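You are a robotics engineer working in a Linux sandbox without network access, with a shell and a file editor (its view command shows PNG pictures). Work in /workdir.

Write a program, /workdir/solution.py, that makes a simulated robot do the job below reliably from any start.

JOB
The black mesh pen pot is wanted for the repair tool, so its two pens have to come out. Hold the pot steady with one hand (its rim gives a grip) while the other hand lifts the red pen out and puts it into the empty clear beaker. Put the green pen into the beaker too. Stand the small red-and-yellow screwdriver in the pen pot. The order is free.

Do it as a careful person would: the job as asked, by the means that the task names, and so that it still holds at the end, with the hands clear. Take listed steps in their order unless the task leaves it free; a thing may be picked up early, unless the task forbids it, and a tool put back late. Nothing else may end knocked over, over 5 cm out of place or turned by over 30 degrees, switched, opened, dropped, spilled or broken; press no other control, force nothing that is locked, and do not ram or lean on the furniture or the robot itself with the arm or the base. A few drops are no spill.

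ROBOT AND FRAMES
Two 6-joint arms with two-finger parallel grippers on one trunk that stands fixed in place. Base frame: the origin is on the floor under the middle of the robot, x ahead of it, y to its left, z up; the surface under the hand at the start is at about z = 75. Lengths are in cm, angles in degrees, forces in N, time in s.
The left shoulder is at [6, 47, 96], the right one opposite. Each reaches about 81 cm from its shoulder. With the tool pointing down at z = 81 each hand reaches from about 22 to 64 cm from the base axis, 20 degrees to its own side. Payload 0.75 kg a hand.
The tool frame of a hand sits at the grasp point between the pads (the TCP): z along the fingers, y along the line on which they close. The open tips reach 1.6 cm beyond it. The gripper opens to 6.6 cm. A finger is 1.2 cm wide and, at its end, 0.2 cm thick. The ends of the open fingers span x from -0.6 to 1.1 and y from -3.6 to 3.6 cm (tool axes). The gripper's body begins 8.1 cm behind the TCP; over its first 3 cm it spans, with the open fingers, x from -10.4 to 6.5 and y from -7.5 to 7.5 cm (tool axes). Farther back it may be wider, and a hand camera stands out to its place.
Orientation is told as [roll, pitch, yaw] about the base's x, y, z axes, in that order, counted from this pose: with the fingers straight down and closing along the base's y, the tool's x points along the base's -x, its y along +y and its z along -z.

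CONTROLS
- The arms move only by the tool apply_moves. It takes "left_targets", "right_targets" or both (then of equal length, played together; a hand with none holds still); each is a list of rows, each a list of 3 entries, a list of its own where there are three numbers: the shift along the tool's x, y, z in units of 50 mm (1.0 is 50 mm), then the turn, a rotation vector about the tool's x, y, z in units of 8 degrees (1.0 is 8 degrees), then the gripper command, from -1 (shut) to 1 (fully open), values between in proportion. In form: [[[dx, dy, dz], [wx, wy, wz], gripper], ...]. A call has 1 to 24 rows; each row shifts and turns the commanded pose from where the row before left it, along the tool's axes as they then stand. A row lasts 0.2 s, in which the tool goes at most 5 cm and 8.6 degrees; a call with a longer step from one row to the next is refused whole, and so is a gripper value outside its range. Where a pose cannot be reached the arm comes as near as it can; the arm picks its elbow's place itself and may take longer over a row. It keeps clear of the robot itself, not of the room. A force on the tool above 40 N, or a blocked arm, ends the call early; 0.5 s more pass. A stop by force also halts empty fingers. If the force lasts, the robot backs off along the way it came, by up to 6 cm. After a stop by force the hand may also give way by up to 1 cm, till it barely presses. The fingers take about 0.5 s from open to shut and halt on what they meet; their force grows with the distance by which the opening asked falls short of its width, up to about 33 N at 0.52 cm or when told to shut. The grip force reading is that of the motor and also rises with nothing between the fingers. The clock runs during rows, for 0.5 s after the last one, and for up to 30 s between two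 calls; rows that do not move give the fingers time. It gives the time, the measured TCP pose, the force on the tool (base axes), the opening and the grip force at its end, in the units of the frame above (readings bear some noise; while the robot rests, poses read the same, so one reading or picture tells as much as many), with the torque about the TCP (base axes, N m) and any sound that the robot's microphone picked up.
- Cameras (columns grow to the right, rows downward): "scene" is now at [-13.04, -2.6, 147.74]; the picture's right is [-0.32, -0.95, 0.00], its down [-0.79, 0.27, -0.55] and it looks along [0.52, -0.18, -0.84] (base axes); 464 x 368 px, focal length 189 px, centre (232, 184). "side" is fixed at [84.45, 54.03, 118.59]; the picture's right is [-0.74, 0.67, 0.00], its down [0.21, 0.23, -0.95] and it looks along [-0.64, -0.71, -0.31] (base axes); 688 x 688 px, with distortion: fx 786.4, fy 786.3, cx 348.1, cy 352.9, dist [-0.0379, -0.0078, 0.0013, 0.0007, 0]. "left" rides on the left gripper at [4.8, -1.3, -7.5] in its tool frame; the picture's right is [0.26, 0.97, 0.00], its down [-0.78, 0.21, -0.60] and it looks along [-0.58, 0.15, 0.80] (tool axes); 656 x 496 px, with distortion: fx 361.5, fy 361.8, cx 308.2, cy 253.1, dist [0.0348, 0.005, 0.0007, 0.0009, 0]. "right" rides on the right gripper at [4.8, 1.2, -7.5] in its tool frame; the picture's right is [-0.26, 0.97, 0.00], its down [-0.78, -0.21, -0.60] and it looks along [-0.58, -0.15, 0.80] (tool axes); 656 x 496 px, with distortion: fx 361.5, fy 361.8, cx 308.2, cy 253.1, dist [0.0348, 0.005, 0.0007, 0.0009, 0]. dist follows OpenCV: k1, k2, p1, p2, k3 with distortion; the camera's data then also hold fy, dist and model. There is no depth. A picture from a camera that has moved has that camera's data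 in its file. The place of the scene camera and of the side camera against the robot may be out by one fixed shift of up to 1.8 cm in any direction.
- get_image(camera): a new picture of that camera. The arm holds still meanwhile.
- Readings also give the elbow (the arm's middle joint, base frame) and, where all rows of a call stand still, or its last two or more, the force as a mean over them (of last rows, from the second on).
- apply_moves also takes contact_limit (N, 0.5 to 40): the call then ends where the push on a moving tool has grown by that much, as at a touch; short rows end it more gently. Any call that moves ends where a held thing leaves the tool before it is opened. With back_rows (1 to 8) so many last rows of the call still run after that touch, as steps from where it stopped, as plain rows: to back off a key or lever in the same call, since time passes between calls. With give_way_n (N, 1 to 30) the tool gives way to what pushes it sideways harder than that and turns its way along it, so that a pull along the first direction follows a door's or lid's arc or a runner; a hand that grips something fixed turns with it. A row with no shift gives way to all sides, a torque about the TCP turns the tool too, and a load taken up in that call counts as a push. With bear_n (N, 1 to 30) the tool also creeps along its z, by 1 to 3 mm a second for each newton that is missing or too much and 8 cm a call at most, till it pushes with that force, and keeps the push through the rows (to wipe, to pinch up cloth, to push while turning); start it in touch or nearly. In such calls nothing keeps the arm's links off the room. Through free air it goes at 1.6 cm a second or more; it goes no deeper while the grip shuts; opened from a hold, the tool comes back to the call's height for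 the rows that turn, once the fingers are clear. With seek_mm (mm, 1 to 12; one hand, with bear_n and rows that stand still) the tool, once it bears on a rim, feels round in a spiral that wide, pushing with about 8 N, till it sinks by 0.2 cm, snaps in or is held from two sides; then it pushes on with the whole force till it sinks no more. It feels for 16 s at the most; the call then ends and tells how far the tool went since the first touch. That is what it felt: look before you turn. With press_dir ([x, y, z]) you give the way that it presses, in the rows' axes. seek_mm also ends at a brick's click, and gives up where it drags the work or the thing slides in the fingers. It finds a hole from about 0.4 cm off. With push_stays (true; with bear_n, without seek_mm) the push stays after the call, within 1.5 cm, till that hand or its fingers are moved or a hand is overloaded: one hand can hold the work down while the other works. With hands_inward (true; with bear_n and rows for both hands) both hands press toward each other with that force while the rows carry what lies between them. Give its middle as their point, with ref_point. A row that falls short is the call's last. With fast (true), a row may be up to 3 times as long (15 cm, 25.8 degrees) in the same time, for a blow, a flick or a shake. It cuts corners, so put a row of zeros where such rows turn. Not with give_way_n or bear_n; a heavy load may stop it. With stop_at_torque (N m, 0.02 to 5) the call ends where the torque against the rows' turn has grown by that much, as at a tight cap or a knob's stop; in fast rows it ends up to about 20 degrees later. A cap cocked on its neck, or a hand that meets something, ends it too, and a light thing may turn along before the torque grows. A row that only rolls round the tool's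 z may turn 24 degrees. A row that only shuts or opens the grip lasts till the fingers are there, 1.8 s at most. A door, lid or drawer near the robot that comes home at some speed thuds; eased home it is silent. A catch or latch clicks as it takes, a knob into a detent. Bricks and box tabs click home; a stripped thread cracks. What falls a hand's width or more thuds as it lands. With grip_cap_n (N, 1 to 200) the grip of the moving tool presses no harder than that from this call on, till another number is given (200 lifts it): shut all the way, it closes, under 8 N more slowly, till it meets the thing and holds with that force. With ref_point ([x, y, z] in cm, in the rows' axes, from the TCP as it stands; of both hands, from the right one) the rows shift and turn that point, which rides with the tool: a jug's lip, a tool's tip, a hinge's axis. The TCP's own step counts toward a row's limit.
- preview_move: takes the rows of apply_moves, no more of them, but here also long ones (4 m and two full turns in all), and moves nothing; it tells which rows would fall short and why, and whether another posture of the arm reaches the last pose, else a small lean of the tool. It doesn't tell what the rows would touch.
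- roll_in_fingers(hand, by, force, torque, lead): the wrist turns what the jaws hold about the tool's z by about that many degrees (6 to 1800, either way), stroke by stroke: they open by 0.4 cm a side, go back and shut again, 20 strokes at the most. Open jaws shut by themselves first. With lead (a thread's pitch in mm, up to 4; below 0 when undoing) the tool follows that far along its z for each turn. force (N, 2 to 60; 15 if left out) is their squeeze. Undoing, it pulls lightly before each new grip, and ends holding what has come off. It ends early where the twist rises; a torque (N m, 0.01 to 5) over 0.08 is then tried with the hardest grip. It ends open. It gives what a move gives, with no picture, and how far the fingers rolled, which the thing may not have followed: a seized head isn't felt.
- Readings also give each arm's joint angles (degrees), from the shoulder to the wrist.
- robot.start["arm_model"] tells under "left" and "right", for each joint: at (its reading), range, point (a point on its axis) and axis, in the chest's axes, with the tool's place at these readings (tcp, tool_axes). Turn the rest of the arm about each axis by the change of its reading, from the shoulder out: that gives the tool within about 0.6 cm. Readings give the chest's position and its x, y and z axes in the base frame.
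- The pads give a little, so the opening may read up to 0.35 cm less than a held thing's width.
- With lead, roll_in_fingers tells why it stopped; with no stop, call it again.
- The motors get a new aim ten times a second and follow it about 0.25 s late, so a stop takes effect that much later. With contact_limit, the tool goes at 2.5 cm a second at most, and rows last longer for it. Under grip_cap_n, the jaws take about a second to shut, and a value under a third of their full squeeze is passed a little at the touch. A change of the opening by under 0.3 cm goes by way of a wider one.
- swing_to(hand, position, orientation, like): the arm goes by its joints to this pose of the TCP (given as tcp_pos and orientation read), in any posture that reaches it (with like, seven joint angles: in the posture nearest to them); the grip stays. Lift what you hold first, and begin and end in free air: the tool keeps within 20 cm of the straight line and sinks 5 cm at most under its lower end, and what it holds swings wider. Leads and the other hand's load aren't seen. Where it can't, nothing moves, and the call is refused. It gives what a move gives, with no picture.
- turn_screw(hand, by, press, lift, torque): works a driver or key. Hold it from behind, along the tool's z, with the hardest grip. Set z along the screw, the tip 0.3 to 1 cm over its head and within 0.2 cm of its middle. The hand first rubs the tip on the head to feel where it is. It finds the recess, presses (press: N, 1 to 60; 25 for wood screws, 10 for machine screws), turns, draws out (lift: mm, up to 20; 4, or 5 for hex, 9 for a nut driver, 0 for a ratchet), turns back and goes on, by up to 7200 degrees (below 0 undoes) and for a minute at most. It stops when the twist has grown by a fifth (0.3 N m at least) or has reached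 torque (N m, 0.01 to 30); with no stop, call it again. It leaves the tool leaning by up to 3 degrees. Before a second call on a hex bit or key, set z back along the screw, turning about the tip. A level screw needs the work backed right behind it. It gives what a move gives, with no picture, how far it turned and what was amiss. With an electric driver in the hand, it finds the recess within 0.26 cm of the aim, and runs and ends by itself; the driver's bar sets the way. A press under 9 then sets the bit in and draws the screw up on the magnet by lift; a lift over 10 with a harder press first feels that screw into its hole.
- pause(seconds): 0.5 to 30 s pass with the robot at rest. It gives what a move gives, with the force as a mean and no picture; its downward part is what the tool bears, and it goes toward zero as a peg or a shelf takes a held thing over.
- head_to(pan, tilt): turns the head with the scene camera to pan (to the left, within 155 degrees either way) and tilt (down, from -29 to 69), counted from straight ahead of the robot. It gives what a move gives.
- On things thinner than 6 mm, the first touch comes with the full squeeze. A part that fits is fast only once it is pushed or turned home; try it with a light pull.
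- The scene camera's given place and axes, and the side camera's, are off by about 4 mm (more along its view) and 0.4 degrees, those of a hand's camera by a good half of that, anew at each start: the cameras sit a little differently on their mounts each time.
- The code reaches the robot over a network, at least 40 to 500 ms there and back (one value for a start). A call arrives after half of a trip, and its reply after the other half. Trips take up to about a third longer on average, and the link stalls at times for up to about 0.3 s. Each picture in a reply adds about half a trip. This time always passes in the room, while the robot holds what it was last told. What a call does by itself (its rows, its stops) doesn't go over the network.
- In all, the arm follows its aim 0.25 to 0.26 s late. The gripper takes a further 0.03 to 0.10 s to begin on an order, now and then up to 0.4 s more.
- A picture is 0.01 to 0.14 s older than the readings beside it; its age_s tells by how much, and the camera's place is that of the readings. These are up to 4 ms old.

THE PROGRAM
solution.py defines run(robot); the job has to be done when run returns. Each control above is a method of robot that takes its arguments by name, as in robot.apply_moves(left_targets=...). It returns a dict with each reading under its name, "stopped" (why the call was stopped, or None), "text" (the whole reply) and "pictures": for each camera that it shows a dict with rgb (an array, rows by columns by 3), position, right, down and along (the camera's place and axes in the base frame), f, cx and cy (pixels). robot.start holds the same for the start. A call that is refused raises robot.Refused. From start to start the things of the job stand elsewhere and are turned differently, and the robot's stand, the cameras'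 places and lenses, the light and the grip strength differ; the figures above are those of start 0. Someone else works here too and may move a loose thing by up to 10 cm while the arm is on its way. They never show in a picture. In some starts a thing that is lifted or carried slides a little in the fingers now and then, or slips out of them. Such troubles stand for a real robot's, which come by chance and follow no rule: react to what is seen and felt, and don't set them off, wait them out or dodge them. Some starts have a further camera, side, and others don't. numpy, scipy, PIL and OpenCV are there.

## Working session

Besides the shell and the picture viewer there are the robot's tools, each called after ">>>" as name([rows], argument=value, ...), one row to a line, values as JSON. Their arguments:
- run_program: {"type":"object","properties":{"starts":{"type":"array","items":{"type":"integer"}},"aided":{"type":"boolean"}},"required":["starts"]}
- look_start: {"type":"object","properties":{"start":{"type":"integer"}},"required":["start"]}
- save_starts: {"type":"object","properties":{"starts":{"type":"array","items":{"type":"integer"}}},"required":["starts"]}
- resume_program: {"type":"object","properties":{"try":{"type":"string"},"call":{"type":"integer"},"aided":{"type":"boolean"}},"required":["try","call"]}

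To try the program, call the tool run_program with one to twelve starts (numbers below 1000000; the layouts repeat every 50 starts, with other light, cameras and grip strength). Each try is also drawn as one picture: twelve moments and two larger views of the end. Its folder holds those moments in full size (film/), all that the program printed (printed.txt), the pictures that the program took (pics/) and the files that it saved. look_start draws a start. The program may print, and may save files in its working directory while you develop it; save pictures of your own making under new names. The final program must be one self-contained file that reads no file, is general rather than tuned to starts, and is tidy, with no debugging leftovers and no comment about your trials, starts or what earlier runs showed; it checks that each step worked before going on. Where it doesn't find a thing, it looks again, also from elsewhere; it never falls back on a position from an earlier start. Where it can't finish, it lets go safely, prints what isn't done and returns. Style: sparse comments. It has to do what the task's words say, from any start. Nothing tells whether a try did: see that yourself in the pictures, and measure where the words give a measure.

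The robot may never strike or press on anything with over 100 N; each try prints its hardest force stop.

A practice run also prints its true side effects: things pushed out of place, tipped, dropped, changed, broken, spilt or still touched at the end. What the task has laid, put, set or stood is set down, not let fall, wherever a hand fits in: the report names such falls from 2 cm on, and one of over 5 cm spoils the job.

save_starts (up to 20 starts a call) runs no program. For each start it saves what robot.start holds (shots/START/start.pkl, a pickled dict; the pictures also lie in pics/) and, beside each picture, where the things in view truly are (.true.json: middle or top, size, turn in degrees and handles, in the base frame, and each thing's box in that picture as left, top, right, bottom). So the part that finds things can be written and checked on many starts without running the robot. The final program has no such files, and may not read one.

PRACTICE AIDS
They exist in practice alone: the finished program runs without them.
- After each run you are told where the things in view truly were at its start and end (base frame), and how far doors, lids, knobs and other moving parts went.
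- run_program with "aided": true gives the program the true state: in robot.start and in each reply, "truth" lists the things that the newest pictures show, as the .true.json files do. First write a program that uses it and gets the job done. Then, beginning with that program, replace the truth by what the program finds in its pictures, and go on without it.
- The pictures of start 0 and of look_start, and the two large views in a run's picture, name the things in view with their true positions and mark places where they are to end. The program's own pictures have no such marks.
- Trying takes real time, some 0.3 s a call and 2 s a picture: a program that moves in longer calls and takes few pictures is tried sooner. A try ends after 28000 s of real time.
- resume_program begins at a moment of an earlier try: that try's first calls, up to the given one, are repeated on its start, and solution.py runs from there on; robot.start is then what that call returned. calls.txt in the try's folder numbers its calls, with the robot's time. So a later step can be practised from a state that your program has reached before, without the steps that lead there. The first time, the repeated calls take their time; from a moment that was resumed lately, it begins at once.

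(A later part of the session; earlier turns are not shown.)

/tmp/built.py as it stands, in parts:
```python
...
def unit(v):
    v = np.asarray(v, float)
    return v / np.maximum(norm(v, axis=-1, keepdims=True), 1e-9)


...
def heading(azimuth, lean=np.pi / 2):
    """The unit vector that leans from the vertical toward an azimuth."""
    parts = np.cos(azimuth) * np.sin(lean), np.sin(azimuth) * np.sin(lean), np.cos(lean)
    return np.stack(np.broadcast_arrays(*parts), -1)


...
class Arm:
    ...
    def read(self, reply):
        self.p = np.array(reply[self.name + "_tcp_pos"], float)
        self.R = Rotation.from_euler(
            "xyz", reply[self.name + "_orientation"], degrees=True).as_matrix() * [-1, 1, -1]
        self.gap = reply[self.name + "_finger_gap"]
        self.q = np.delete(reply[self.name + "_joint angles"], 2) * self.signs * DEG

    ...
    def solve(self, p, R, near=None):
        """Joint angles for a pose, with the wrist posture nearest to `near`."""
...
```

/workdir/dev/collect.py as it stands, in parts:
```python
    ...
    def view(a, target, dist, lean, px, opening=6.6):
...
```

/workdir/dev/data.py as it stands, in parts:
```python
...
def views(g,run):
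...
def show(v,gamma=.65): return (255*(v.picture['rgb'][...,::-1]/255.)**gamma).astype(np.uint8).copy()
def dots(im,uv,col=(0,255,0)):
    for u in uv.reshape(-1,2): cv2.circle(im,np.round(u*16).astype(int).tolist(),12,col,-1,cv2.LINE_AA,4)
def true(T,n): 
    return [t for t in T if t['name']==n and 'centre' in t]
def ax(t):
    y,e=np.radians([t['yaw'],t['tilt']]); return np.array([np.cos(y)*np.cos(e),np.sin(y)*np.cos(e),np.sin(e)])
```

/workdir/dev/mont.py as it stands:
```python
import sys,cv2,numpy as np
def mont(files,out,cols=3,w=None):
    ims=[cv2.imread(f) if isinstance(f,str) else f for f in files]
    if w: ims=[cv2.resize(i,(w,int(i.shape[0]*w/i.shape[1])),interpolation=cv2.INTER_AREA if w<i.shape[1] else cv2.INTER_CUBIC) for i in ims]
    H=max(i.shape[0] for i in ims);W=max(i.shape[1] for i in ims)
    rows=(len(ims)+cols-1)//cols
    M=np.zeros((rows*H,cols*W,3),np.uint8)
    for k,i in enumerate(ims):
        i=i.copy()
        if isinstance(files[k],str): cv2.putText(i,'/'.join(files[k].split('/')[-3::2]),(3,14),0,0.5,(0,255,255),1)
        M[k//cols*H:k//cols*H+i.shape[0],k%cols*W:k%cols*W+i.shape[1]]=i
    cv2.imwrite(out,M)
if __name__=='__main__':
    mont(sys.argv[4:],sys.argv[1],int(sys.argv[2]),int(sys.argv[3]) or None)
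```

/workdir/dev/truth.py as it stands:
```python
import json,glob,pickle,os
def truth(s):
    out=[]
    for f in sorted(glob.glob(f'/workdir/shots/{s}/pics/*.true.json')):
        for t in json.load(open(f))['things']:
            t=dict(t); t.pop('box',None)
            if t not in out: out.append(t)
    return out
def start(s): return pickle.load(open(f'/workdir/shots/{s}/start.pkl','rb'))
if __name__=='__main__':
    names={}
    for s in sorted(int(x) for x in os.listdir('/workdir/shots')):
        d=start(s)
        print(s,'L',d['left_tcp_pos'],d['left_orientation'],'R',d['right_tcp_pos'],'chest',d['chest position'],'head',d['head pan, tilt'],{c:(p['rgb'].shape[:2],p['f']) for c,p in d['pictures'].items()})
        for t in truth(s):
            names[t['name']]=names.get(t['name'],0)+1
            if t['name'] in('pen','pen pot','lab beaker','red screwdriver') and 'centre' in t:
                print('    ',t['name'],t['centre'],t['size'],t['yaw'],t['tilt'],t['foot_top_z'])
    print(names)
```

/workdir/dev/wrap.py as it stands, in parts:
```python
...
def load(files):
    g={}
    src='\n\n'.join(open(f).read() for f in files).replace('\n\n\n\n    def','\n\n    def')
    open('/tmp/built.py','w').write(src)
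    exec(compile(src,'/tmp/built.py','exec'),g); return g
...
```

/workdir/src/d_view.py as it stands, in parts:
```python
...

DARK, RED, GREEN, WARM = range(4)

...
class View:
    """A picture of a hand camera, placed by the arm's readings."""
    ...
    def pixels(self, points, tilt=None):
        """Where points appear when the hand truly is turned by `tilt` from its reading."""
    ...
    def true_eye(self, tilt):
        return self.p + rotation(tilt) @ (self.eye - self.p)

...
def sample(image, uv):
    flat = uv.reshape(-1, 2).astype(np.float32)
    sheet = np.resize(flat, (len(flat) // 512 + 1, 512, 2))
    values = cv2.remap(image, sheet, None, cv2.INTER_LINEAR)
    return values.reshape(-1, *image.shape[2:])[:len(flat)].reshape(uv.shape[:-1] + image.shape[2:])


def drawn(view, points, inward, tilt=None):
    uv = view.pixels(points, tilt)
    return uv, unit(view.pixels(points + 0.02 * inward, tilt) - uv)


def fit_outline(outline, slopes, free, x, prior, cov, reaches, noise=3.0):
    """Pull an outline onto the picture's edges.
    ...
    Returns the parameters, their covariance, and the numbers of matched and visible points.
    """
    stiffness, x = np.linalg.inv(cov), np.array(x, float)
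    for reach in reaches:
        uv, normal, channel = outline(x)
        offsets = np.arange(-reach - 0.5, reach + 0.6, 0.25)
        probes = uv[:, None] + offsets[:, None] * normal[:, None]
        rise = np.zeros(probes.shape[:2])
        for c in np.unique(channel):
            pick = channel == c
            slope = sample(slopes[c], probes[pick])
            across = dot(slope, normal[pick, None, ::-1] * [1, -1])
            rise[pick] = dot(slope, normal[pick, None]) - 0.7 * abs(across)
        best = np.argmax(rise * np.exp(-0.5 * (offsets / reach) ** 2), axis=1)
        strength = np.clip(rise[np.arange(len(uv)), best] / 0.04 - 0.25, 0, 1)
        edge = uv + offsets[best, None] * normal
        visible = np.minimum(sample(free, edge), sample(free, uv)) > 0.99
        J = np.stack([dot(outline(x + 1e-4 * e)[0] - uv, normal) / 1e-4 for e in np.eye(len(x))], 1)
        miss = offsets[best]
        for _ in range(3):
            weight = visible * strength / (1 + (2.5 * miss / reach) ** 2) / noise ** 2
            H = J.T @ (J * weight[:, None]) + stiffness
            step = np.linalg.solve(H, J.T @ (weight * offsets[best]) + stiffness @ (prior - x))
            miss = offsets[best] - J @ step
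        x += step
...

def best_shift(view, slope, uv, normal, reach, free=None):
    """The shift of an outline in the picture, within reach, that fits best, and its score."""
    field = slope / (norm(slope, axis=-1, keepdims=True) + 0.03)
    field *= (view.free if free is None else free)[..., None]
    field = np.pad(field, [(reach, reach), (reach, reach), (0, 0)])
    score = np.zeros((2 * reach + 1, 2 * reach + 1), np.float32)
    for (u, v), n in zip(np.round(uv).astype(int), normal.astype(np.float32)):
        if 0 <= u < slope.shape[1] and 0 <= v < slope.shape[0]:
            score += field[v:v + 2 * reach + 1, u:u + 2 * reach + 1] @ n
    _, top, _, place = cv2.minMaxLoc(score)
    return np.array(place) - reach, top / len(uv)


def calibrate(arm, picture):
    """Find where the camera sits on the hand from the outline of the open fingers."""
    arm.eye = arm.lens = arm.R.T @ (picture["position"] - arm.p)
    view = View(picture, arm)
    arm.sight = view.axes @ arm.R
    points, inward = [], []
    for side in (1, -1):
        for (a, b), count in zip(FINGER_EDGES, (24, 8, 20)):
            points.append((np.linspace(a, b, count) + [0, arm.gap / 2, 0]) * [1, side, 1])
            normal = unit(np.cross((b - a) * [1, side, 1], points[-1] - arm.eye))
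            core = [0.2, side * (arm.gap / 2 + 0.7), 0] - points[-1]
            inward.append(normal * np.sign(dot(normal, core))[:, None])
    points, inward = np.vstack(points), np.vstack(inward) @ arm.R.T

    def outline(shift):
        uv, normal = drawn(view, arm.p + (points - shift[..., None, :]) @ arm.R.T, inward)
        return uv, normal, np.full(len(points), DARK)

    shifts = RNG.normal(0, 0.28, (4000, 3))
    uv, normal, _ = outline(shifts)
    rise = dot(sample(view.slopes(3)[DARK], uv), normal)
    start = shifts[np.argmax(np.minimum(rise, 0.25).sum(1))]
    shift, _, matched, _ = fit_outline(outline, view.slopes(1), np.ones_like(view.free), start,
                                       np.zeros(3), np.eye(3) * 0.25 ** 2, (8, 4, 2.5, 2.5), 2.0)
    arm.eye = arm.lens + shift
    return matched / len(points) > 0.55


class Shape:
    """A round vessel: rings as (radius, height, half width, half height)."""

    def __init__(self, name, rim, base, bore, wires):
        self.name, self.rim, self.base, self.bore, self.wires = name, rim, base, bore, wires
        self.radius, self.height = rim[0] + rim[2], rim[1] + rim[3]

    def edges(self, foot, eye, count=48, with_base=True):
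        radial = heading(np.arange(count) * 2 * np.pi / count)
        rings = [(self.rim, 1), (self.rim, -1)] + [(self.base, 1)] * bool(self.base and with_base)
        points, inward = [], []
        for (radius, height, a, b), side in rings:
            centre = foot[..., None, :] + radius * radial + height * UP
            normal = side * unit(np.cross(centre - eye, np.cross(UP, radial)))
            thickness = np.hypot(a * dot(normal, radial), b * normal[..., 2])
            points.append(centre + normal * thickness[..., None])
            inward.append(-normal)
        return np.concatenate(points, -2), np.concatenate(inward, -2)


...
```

View /workdir/dev/m1.png

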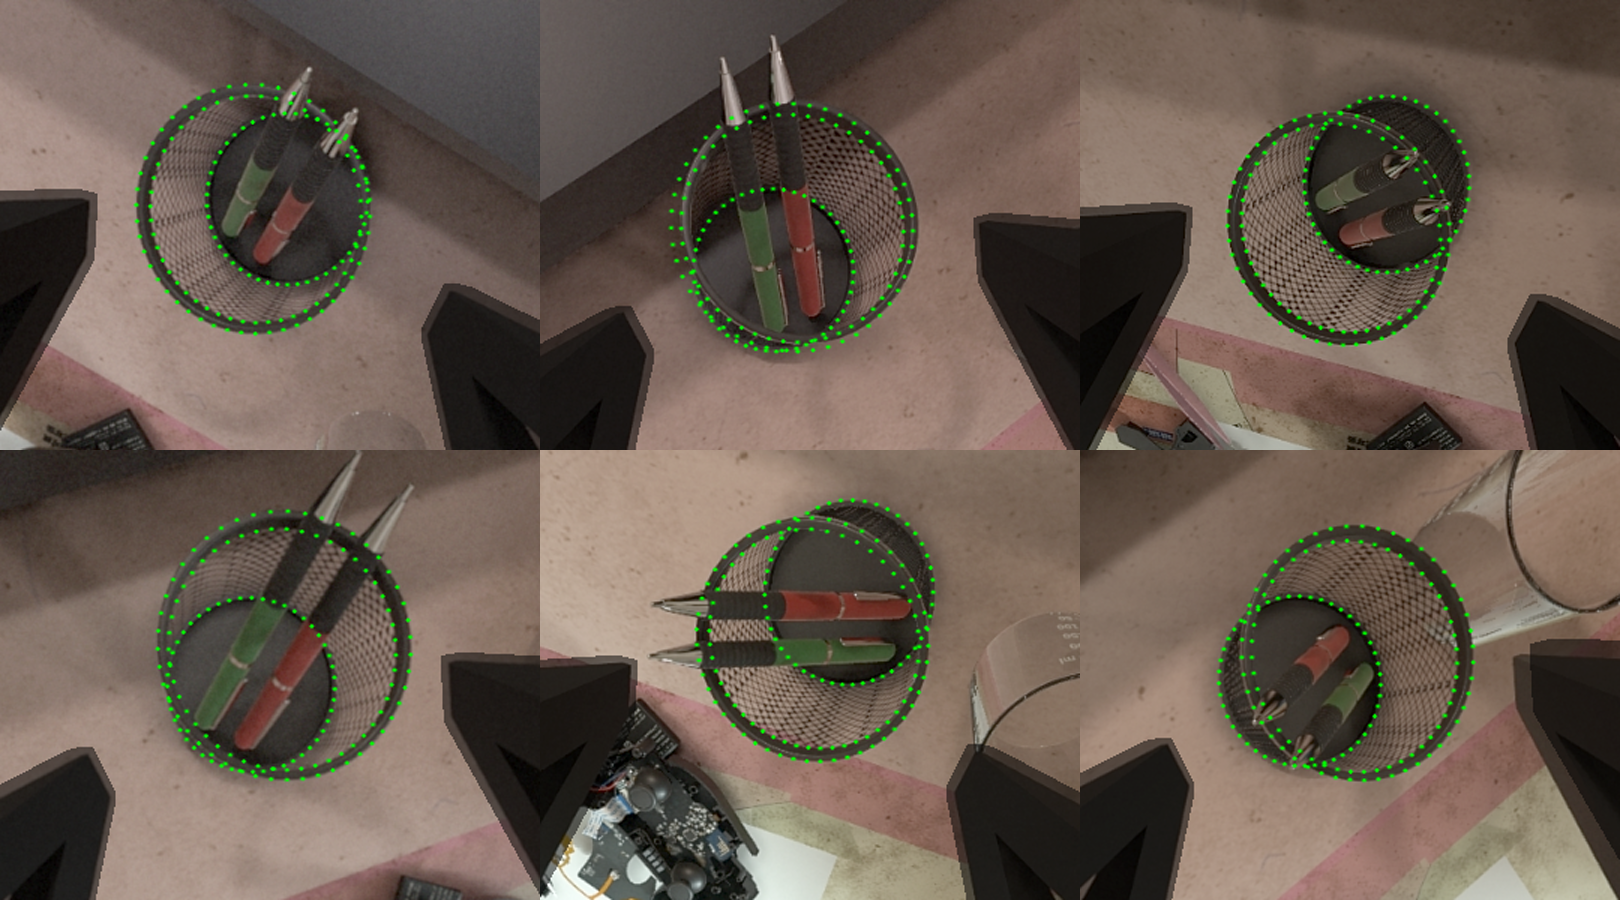

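```bash
cd /workdir && python3 - <<'E'
import re
s=open('src/d_view.py').read()
s=s.replace("DARK, RED, GREEN, WARM = range(4)","HIDDEN, DARK, RED, GREEN, WARM = range(-1, 4)")
s=s.replace("for c in np.unique(channel):","for c in set(channel) - {HIDDEN}:")
s=s.replace("visible = np.minimum(sample(free, edge), sample(free, uv)) > 0.99","visible = (np.minimum(sample(free, edge), sample(free, uv)) > 0.99) & (channel != HIDDEN)")
a=s.index("def best_shift"); b=s.index("def calibrate")
s=s[:a]+'''def best_shift(field, uv, normal, reach):
    """The best shift of an outline over a gradient field padded by `reach`, and its score."""
    size = 2 * reach + 1
    score = np.zeros((size, size), np.float32)
    for (u, v), (a, b) in zip(np.round(uv).astype(int).tolist(), normal.tolist()):
        if 0 <= u <= field.shape[2] - size and 0 <= v <= field.shape[1] - size:
            score += a * field[0, v:v + size, u:u + size] + b * field[1, v:v + size, u:u + size]
    _, top, _, place = cv2.minMaxLoc(score)
    return np.array(place) - reach, top


'''+s[b:]
s=s[:s.index("class Shape")].rstrip()+"\n"
open('src/d_view.py','w').write(s)
E
cat > src/e_vessel.py <<'E'
class Vessel:
    """A round vessel: its dark rings are (radius, height, half width, half height)."""

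    def __init__(self, name, rim, base, bore, wires):
        self.name, self.rim, self.base, self.bore, self.wires = name, rim, base, bore, wires
        self.radius, self.height = rim[0] + rim[2], rim[1] + rim[3]

    def outline(self, view, x):
        """Edge pixels for the foot's place x[:3] and the hand's tilt x[3:]."""
        foot, eye = x[:3], view.true_eye(x[3:]) - x[:3]
        radial = heading(np.arange(48) * 7.5 * DEG)
        rings = [(self.rim, 1), (self.rim, -1)] + [(self.base, 1)] * bool(self.base)
        points, inward, hidden = [], [], []
        for ring, side in rings:
            centre = ring[0] * radial + ring[1] * UP
            normal = side * unit(np.cross(centre - eye, np.cross(UP, radial)))
            thickness = norm([ring[2] * dot(normal, radial), ring[3] * normal[:, 2]], 1.3, axis=0)
            points.append(centre + normal * thickness[:, None])
            inward.append(-normal)
            hidden.append(np.zeros(len(radial), bool))
            if self.base:
                radius, height, a, b = self.base if ring is self.rim else self.rim
                ray = (points[-1] - eye) / np.minimum(points[-1] - eye, -0.1)[:, 2:]
                beyond = norm((eye + ray * (height - eye[2]))[:, :2], axis=1) - radius
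                band = a + b * norm(ray[:, :2], axis=1)
                hidden[-1] = (beyond if ring is self.rim else abs(beyond)) < band
        uv, normal = drawn(view, foot + np.vstack(points), np.vstack(inward), x[3:])
        return uv, normal, np.where(np.concatenate(hidden), HIDDEN, DARK)

    def fit(self, view, prior, cov, guesses=None):
        """The best fit in a picture: parameters, covariance and how much of it was seen."""
        def outline(x):
            return self.outline(view, x)

        def mouth(x):
            return view.pixels(x[:3] + self.height * UP, x[3:])

        if guesses is None:
            guesses = np.vstack([prior, RNG.multivariate_normal(prior, cov, 40)])
        scale = view.scale(np.median(guesses, axis=0)[:3] + self.height * UP)
        reach, grain = int(np.clip(2.5 * scale, 20, 36)), np.clip(scale / 18, 0.6, 1.5)
        slope = view.slopes(1.5 * grain, self.wires * scale)[DARK]
        field = np.moveaxis(slope, -1, 0) * view.free / (norm(slope, axis=-1) + 0.03)
        field = np.pad(field, [(0, 0), (reach, reach), (reach, reach)])
        stiffness, starts = np.linalg.inv(cov), []
        for x in guesses:
            uv, normal, channel = outline(x)
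            shift, score = best_shift(field, uv[channel == DARK], normal[channel == DARK], reach)
            J = np.stack([(mouth(x + 1e-4 * e) - mouth(x)) / 1e-4 for e in np.eye(6)], 1)
            x = x + cov @ J.T @ np.linalg.solve(J @ cov @ J.T + 0.01 * np.eye(2), shift)
            starts.append((score - 0.3 * (x - prior) @ stiffness @ (x - prior), x))
        starts = [x for _, x in sorted(starts, key=lambda start: -start[0])[:10]]
        slopes = view.slopes(1, self.wires * scale)
        fits = [fit_outline(outline, slopes, view.free, x, prior, cov,
                            grain * np.array([7, 5, 3.5, 2.5, 2.5])) for x in starts + [prior]]
        x, cov, matched, visible = max(
            fits, key=lambda f: f[2] - 0.5 * (f[0] - prior) @ stiffness @ (f[0] - prior))
        return x, cov, matched / max(visible, 50)
E
cat > dev/dims.py <<'E'
from data import *
g=wrap.load(sorted(glob.glob('/workdir/src/[a-e]_*.py'))); globals().update(g)
POT = Vessel("pen pot", (3.86, 9.4, 0.13, 0.4), (3.87, 0.5, 0.12, 0.5), 3.63, 0.17)
BEAKER = Vessel("beaker", (3.45, 9.35, 0.1, 0.14), None, 3.15, 0)
import time
from truth import start,truth
def old():
    st=start(1); st['truth']=truth(1); rb=types.SimpleNamespace(start=st); a=Arm(rb,'left'); calibrate(a,st['pictures']['left'])
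    for e in pickle.load(open('/workdir/runs/004_start1/log.pkl','rb')):
        if e['tag'] in('pot','bk'):
            a.read(e['r']); v=View(e['pic'],a); v.start=st; yield '004',(3 if e['tag']=='pot' else 2),v
ims=[];D={POT:[],BEAKER:[]}
for run,k,v in [(r,k,v) for r in sorted(glob.glob('/workdir/runs/007*')) for k,v in enumerate(views(g,r)) if k in(2,3,5)]+list(old()):
        sh,n=(BEAKER,'lab beaker') if k==2 else (POT,'pen pot')
        t=true(v.start['truth'],n)[0]; c=np.array(t['centre']); c[2]=75
        if k==2: c+=0.2*ax(t)
        t0=time.time(); cov=np.diag(np.array([.6,.6,.4,.04,.04,.04])**2)
        x,P,q=sh.fit(v,np.r_[c,0,0,0],cov); t0=time.time()-t0
        def outline(x):
            return Vessel('',tuple(np.array(sh.rim)+[-x[6],-x[7],x[6],x[7]]) ,sh.base and tuple(np.array(sh.base)+[x[8],x[9],0,x[9]]),0,0).outline(v,x[:6])
        x2,P,m,vis=fit_outline(outline,v.slopes(1,sh.wires*v.scale(c+9.5*UP)),v.free,np.r_[x,0,0,0,0],np.r_[c,np.zeros(7)],np.diag(np.array([1,1,.5,.04,.04,.04,.1,.2,.2,.2])**2),(4,3,2,2),1)
        print(run[-7:],k,round(q,2),round(t0,1),x[:3]-c,x[3:6]/DEG,x2[6:]); D[sh].append(np.r_[(x[:3]-c)@unit(c+9*UP-v.eye),x2[6:]])
        if k>2:
            im=show(v); u,_,ch=sh.outline(v,x); dots(im,u[ch>=0]); im[v.free<.5]//=2; ims.append(im[:280,130:490])
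for k in D: print(k.name,np.mean(D[k],0),np.std(D[k],0))
mont([ims[i] for i in(1,3,11,12,14,15)],'/workdir/dev/m1.png',3,450)
E
cd dev && python3 dims.py
```

```text
_start0 2 0.8 0.2 [ 0.27  0.08 -0.21] [ 0.2   1.51 -0.9 ] [0.01 0.23 0.   0.  ]
_start0 3 0.83 0.3 [-0.08 -0.07  0.12] [-0.36  2.23  0.31] [-0.01  0.05 -0.06  0.01]
_start0 5 0.79 0.3 [ 0.06  0.43 -0.14] [ 0.69  1.12 -0.01] [ 0.03 -0.06  0.05 -0.08]
start12 2 0.9 0.2 [ 0.74  0.39 -0.15] [-1.32  1.96  0.16] [-0.01  0.23  0.    0.  ]
start12 3 1.0 0.3 [-0.2  -0.09  0.19] [-1.19  4.21  0.3 ] [ 0.    0.02  0.03 -0.04]
start12 5 0.84 0.3 [0.33 0.29 0.82] [-2.51 -1.03 -0.03] [ 0.02 -0.06 -0.02 -0.02]
start13 2 0.88 0.2 [-0.28 -0.05 -0.07] [-0.24 -0.67  0.45] [-0.01 -0.04  0.    0.  ]
start13 3 0.9 0.3 [-0.17  0.19  0.45] [ 1.05 -0.93 -0.18] [ 0.01  0.   -0.01 -0.01]
start13 5 0.97 0.3 [ 0.16  0.16 -0.2 ] [-0.19 -0.87  0.3 ] [ 0.    0.01 -0.04 -0.05]
start28 2 0.86 0.2 [0.59 0.38 0.16] [-3.53  1.19  1.16] [-0.   -0.11  0.    0.  ]
start28 3 0.89 0.3 [-0.22  0.41 -0.29] [-1.93  1.29  0.37] [0.   0.01 0.01 0.07]
start28 5 0.98 0.3 [-0.32 -0.31 -0.36] [ 2.91  2.49 -0.23] [ 0.01 -0.04  0.02 -0.05]
_start3 2 0.91 0.2 [-0.43  0.15 -0.03] [-0.69 -0.42 -0.26] [-0.02 -0.08  0.    0.  ]
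_start3 3 0.98 0.3 [0.3  0.73 0.03] [-0.2  -2.19 -0.49] [ 0.01 -0.03  0.02  0.06]
_start3 5 0.77 0.3 [-0.08 -0.22 -0.03] [-0.64  1.84 -0.82] [ 0.01 -0.14  0.02 -0.02]
_start8 2 0.87 0.3 [ 0.39  0.44 -0.37] [-0.78  1.24  0.38] [0.01 0.25 0.   0.  ]
_start8 3 0.7 0.4 [-0.15  0.22 -0.25] [-0.35  3.68  0.42] [ 0.02 -0.1   0.01 -0.03]
_start8 5 0.82 0.3 [0.18 0.06 0.05] [ 0.07  0.06 -0.18] [ 0.04 -0.2   0.02 -0.06]
004 3 0.86 0.3 [0.19 0.36 0.24] [ 2.7  -2.11 -1.15] [ 0.01 -0.06  0.02  0.11]
004 3 0.81 0.3 [0.39 0.51 0.39] [ 2.14 -2.1  -1.18] [ 0.01 -0.06  0.04  0.09]
004 3 0.82 0.3 [0.55 0.48 0.31] [ 2.32 -1.94 -1.12] [ 0.   -0.06  0.02  0.1 ]
004 3 0.8 0.3 [0.66 0.52 0.35] [ 2.19 -1.9  -0.87] [ 0.01 -0.06  0.03  0.09]
004 2 0.94 0.2 [-0.3  -0.47 -0.24] [ 2.41 -1.88  0.03] [-0.01  0.38  0.    0.  ]
004 2 0.88 0.2 [-0.49 -0.45 -0.13] [ 2.02 -0.82 -0.29] [-0.02 -0.05  0.    0.  ]
004 2 0.94 0.2 [-0.5  -0.36 -0.02] [ 1.49  0.21 -0.17] [-0.03 -0.07  0.    0.  ]
pen pot [-0.16  0.01 -0.05  0.01  0.01] [0.3  0.01 0.06 0.03 0.06]
beaker [ 0.13 -0.01  0.08  0.    0.  ] [0.18 0.01 0.18 0.   0.  ]
```

View /workdir/dev/m1.png

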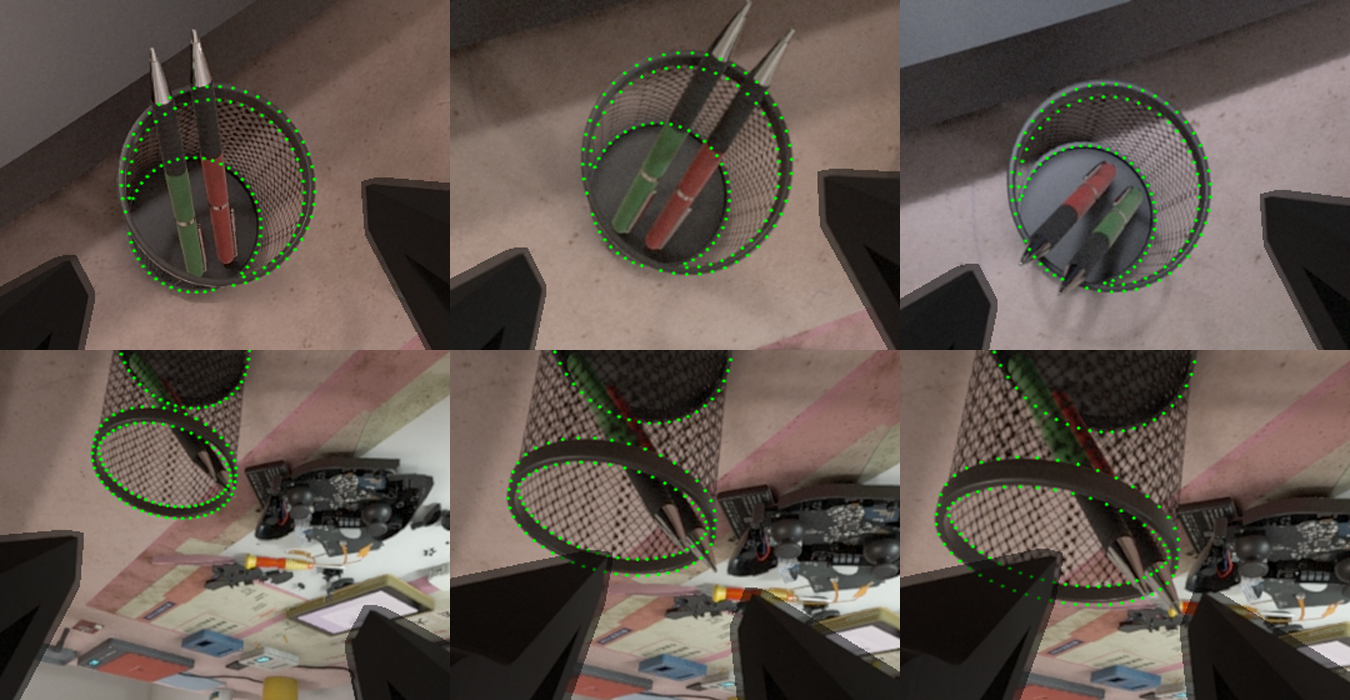

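```bash
cd /workdir; ls; ls src dev runs; for f in src/a_base.py src/b_arm.py src/c_move.py; do echo "#### $f"; cat $f; done
```

```text
dev
pics
runs
shots
solution.py
src
start0
dev:
__pycache__
collect.py
data.py
dims.py
fing.py
geo.py
k0.py
lib0.py
m1.png
m2.png
m3.png
map.pkl
mapb.py
mont.py
ovl.py
pnp.py
prof.py
truth.py
wrap.py

runs:
003_start1
004_start1
005_start1
006_start32
007_start0
007_start12
007_start13
007_start28
007_start3
007_start8

src:
a_base.py
b_arm.py
c_move.py
d_view.py
e_vessel.py
#### src/a_base.py
"""Move two pens from the mesh pot to the beaker, then stand the screwdriver in the pot.

Lengths are in cm and angles in radians. The arms' readings are only roughly true, so every
grasp and every placing is aimed by fitting a model of the thing to the hand camera's picture.
"""
import cv2
import numpy as np
from numpy.linalg import norm
from scipy.spatial.transform import Rotation

DEG = np.pi / 180
UP = np.array([0.0, 0.0, 1.0])
TABLE = 75.0
STAND_FRONT, STAND_TOP = 17.0, 83.5
FULL_GAP = 6.6
RNG = np.random.default_rng(0)


class Trouble(Exception):
    """A step did not work out."""


def unit(v):
    v = np.asarray(v, float)
    return v / np.maximum(norm(v, axis=-1, keepdims=True), 1e-9)


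def dot(a, b):
    return np.sum(a * b, axis=-1)


def turned(R, v):
    return np.einsum("...ij,...j->...i", R, v)


def inverse(R):
    return np.swapaxes(R, -1, -2)


def rotation(vector):
    vector = np.asarray(vector, float)
    return Rotation.from_rotvec(vector.reshape(-1, 3)).as_matrix().reshape(vector.shape + (3,))


def rotvec(R):
    return Rotation.from_matrix(R).as_rotvec()


def about(axis, angle):
    return rotation(np.multiply.outer(angle, np.eye(3)[axis]))


def frame(z, x):
    z = unit(z)
    y = unit(np.cross(z, x))
    return np.stack(np.broadcast_arrays(np.cross(y, z), y, z), -1)


def heading(azimuth, lean=np.pi / 2):
    """The unit vector that leans from the vertical toward an azimuth."""
    parts = np.cos(azimuth) * np.sin(lean), np.sin(azimuth) * np.sin(lean), np.cos(lean)
    return np.stack(np.broadcast_arrays(*parts), -1)


def angle_between(a, b):
    return np.arccos(np.clip(dot(unit(a), unit(b)), -1, 1))


def outside(a, b):
    """Signed distance from the corner region a < 0, b < 0."""
    return np.hypot(np.maximum(a, 0), np.maximum(b, 0)) + np.minimum(np.maximum(a, b), 0)


def shortfall(value, wanted):
    return np.maximum(wanted - value, 0)


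def distances(a, b):
    square = dot(a, a)[..., :, None] + dot(b, b)[..., None, :] - 2 * a @ inverse(b)
    return np.sqrt(np.maximum(square, 0))
#### src/b_arm.py
# ---------------------------------------------------------------- arms

# Spheres (x, y, z, radius) in the tool frame: camera housing, hand camera, wrist and rail.
HAND_BODY = np.array(
    [[x, y, z, 1.9] for x, z in ((-9.7, -11.1), (-7.7, -12.1)) for y in (-1, 1)]
    + [[-5, 0, -12.6, 1.9], [4.9, -1.1, -8, 1.4], [4.9, 1.1, -8, 1.4]]
    + [[-0.7, 0, -12, 3.6], [0, 0, -16, 3.3], [0, 0, -20, 3.6]]
    + [[x, y, -9, 1.9] for x in (-1.8, 1.8) for y in (-6.3, -3.8, -1.3, 1.3, 3.8, 6.3)])
FINGER = np.array([
    [0.3, 0.2, 1.1, 0.65], [0.2, 0.4, 0.1, 0.85], [0.1, 0.8, -1.2, 1.15], [-0.9, 1.3, -2.8, 1.1],
    [0.8, 1.3, -2.8, 1.1], [-1.4, 1.7, -4.8, 1.5], [1.4, 1.7, -4.8, 1.5], [0, 1.7, -6.8, 2.1]])


class Arm:
    """Kinematics, shape and motion of one arm."""

    def __init__(self, robot, name):
        self.robot, self.name = robot, name
        model = robot.start["arm_model"][name]
        points = np.array(model["point"])
        self.shoulder = points[1] + robot.start["chest position"]
        sign = np.sign(model["axis"][0][2])
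        self.signs = np.array([sign, 1, 1, sign, 1, sign])
        self.limits = np.delete(model["range"], 2, 0) * DEG
        self.upper, self.fore = norm(points[3] - points[1]), norm(points[5] - points[3])
        self.length = norm(model["tcp"] - points[5])
        self.crook = np.arctan2(*np.array([[1, 0, 0], [0, 0, 1]]) @ about(
            2, -sign * model["at"][0] * DEG) @ (points[3] - points[1])) - model["at"][1] * DEG
        self.read(robot.start)
        self.command = self.p, self.R
        self.slack = np.zeros(6)
        self.opening = FULL_GAP
        self.load = np.zeros((0, 4))

    def read(self, reply):
        self.p = np.array(reply[self.name + "_tcp_pos"], float)
        self.R = Rotation.from_euler(
            "xyz", reply[self.name + "_orientation"], degrees=True).as_matrix() * [-1, 1, -1]
        self.gap = reply[self.name + "_finger_gap"]
        self.q = np.delete(reply[self.name + "_joint angles"], 2) * self.signs * DEG

    def forward(self, q):
        """TCP, tool axes, elbow and wrist at joint angles q."""
        q = np.moveaxis(q, -1, 0)
        elbow = self.shoulder + self.upper * heading(q[0], q[1] + self.crook)
        wrist = elbow + self.fore * heading(q[0], q[1] + q[2])
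        R = about(2, q[0]) @ about(1, q[1] + q[2]) @ about(2, q[3])
        R = R @ about(1, q[4]) @ about(2, q[5])
        return wrist + self.length * R[..., 2], R, elbow, wrist

    def solve(self, p, R, near=None):
        """Joint angles for a pose, with the wrist posture nearest to `near`."""
        w = p - self.length * R[..., 2] - self.shoulder
        cosine = (dot(w, w) - self.upper ** 2 - self.fore ** 2) / (2 * self.upper * self.fore)
        bend = np.arccos(np.clip(cosine, -1, 1))
        waist = np.arctan2(w[..., 1], w[..., 0])
        lift = np.arctan2(norm(w[..., :2], axis=-1), w[..., 2]) - np.arctan2(
            self.fore * np.sin(bend), self.upper + self.fore * np.cos(bend))
        M = inverse(about(2, waist) @ about(1, lift + bend)) @ R
        a, b = (np.stack([
            waist, lift - self.crook, bend + self.crook,
            np.arctan2(s * M[..., 1, 2], s * M[..., 0, 2]),
            s * np.arccos(np.clip(M[..., 2, 2], -1, 1)),
            np.arctan2(s * M[..., 2, 1], -s * M[..., 2, 0])], -1) for s in (1, -1))
        roll = 0 if near is None else near[..., 3]
        return np.where((abs(a[..., 3] - roll) < abs(b[..., 3] - roll))[..., None], a, b)

    def leeway(self, q):
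        """How far the posture is from a joint's end or from full stretch."""
        ends = np.minimum(q - self.limits[:, 0], self.limits[:, 1] - q).min(-1) - 6 * DEG
        return np.minimum(ends, q[..., 2] - self.crook - 14 * DEG)

    def spheres(self, q, gap=None):
        """Centres and radii: body of the hand, links, fingers, load."""
        p, R, elbow, wrist = self.forward(q)
        finger = FINGER + [0, (max(self.gap, self.opening) if gap is None else gap) / 2, 0, 0]
        local = np.vstack([HAND_BODY, finger, finger * [1, -1, 1, 1], self.load])
        hand = p[..., None, :] + local[:, :3] @ inverse(R)
        t = np.linspace(0.15, 1, 7)[:, None]
        fore = wrist[..., None, :] * (1 - t) + elbow[..., None, :] * t
        upper = elbow[..., None, :] * (1 - t[::2]) + self.shoulder * t[::2]
        return np.concatenate([fore, upper, hand], -2), np.r_[[3.8] * 7, [5] * 4, local[:, 3]]
#### src/c_move.py

    def send(self, poses, opening=None, rest=2, **options):
        """Lead the commanded pose through the poses; False if the arm was stopped."""
        self.opening = self.opening if opening is None else opening
        grip = float(np.clip(2 * self.opening / FULL_GAP - 1, -1, 1))
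        rows, (p0, R0) = [], self.command
        for p, R in list(poses) + [poses[-1] if poses else self.command] * rest:
            turn = rotvec(R0.T @ R) / (8 * DEG)
            rows.append([(R0.T @ (p - p0) / 5).tolist(), turn.tolist(), grip])
            p0, R0 = p, R
        self.command = p0, R0
        for first in range(0, len(rows), 24):
            targets = {self.name + "_targets": rows[first:first + 24]}
            reply = self.robot.apply_moves(**targets, **options)
            self.read(reply)
            if reply["stopped"] or "out of reach" in reply["text"]:
                self.command = self.p, self.R
                return False
        return True

    def follow(self, corners, opening=None, step=3.0):
        """Go through postures, straight in joint space from one to the next."""
        poses, q = [], self.q
        for goal in corners:
            p, R = self.forward(np.linspace(q, goal, 21))[:2]
            shift = norm(np.diff(p, axis=0), axis=1).max() / step
            turn = max(norm(rotvec(inverse(R[:-1]) @ R[1:]), axis=1).max(), max(abs(goal - q)) / 20)
            count = int(20 * max(shift, turn / (6.5 * DEG))) + 1
            poses += zip(*self.forward(np.linspace(q, goal, count + 1))[:2])
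            q = goal
        return self.send(poses, opening)

    def slide(self, p, R, step=1.0, **options):
        """Lead the commanded pose along a straight line."""
        p0, R0 = self.command
        turn = rotvec(R @ R0.T)
        count = int(max(norm(p - p0) / step, norm(turn) / (5 * DEG))) + 1
        parts = np.arange(1, count + 1) / count
        return self.send([(p0 + t * (p - p0), rotation(t * turn) @ R0) for t in parts], **options)
```

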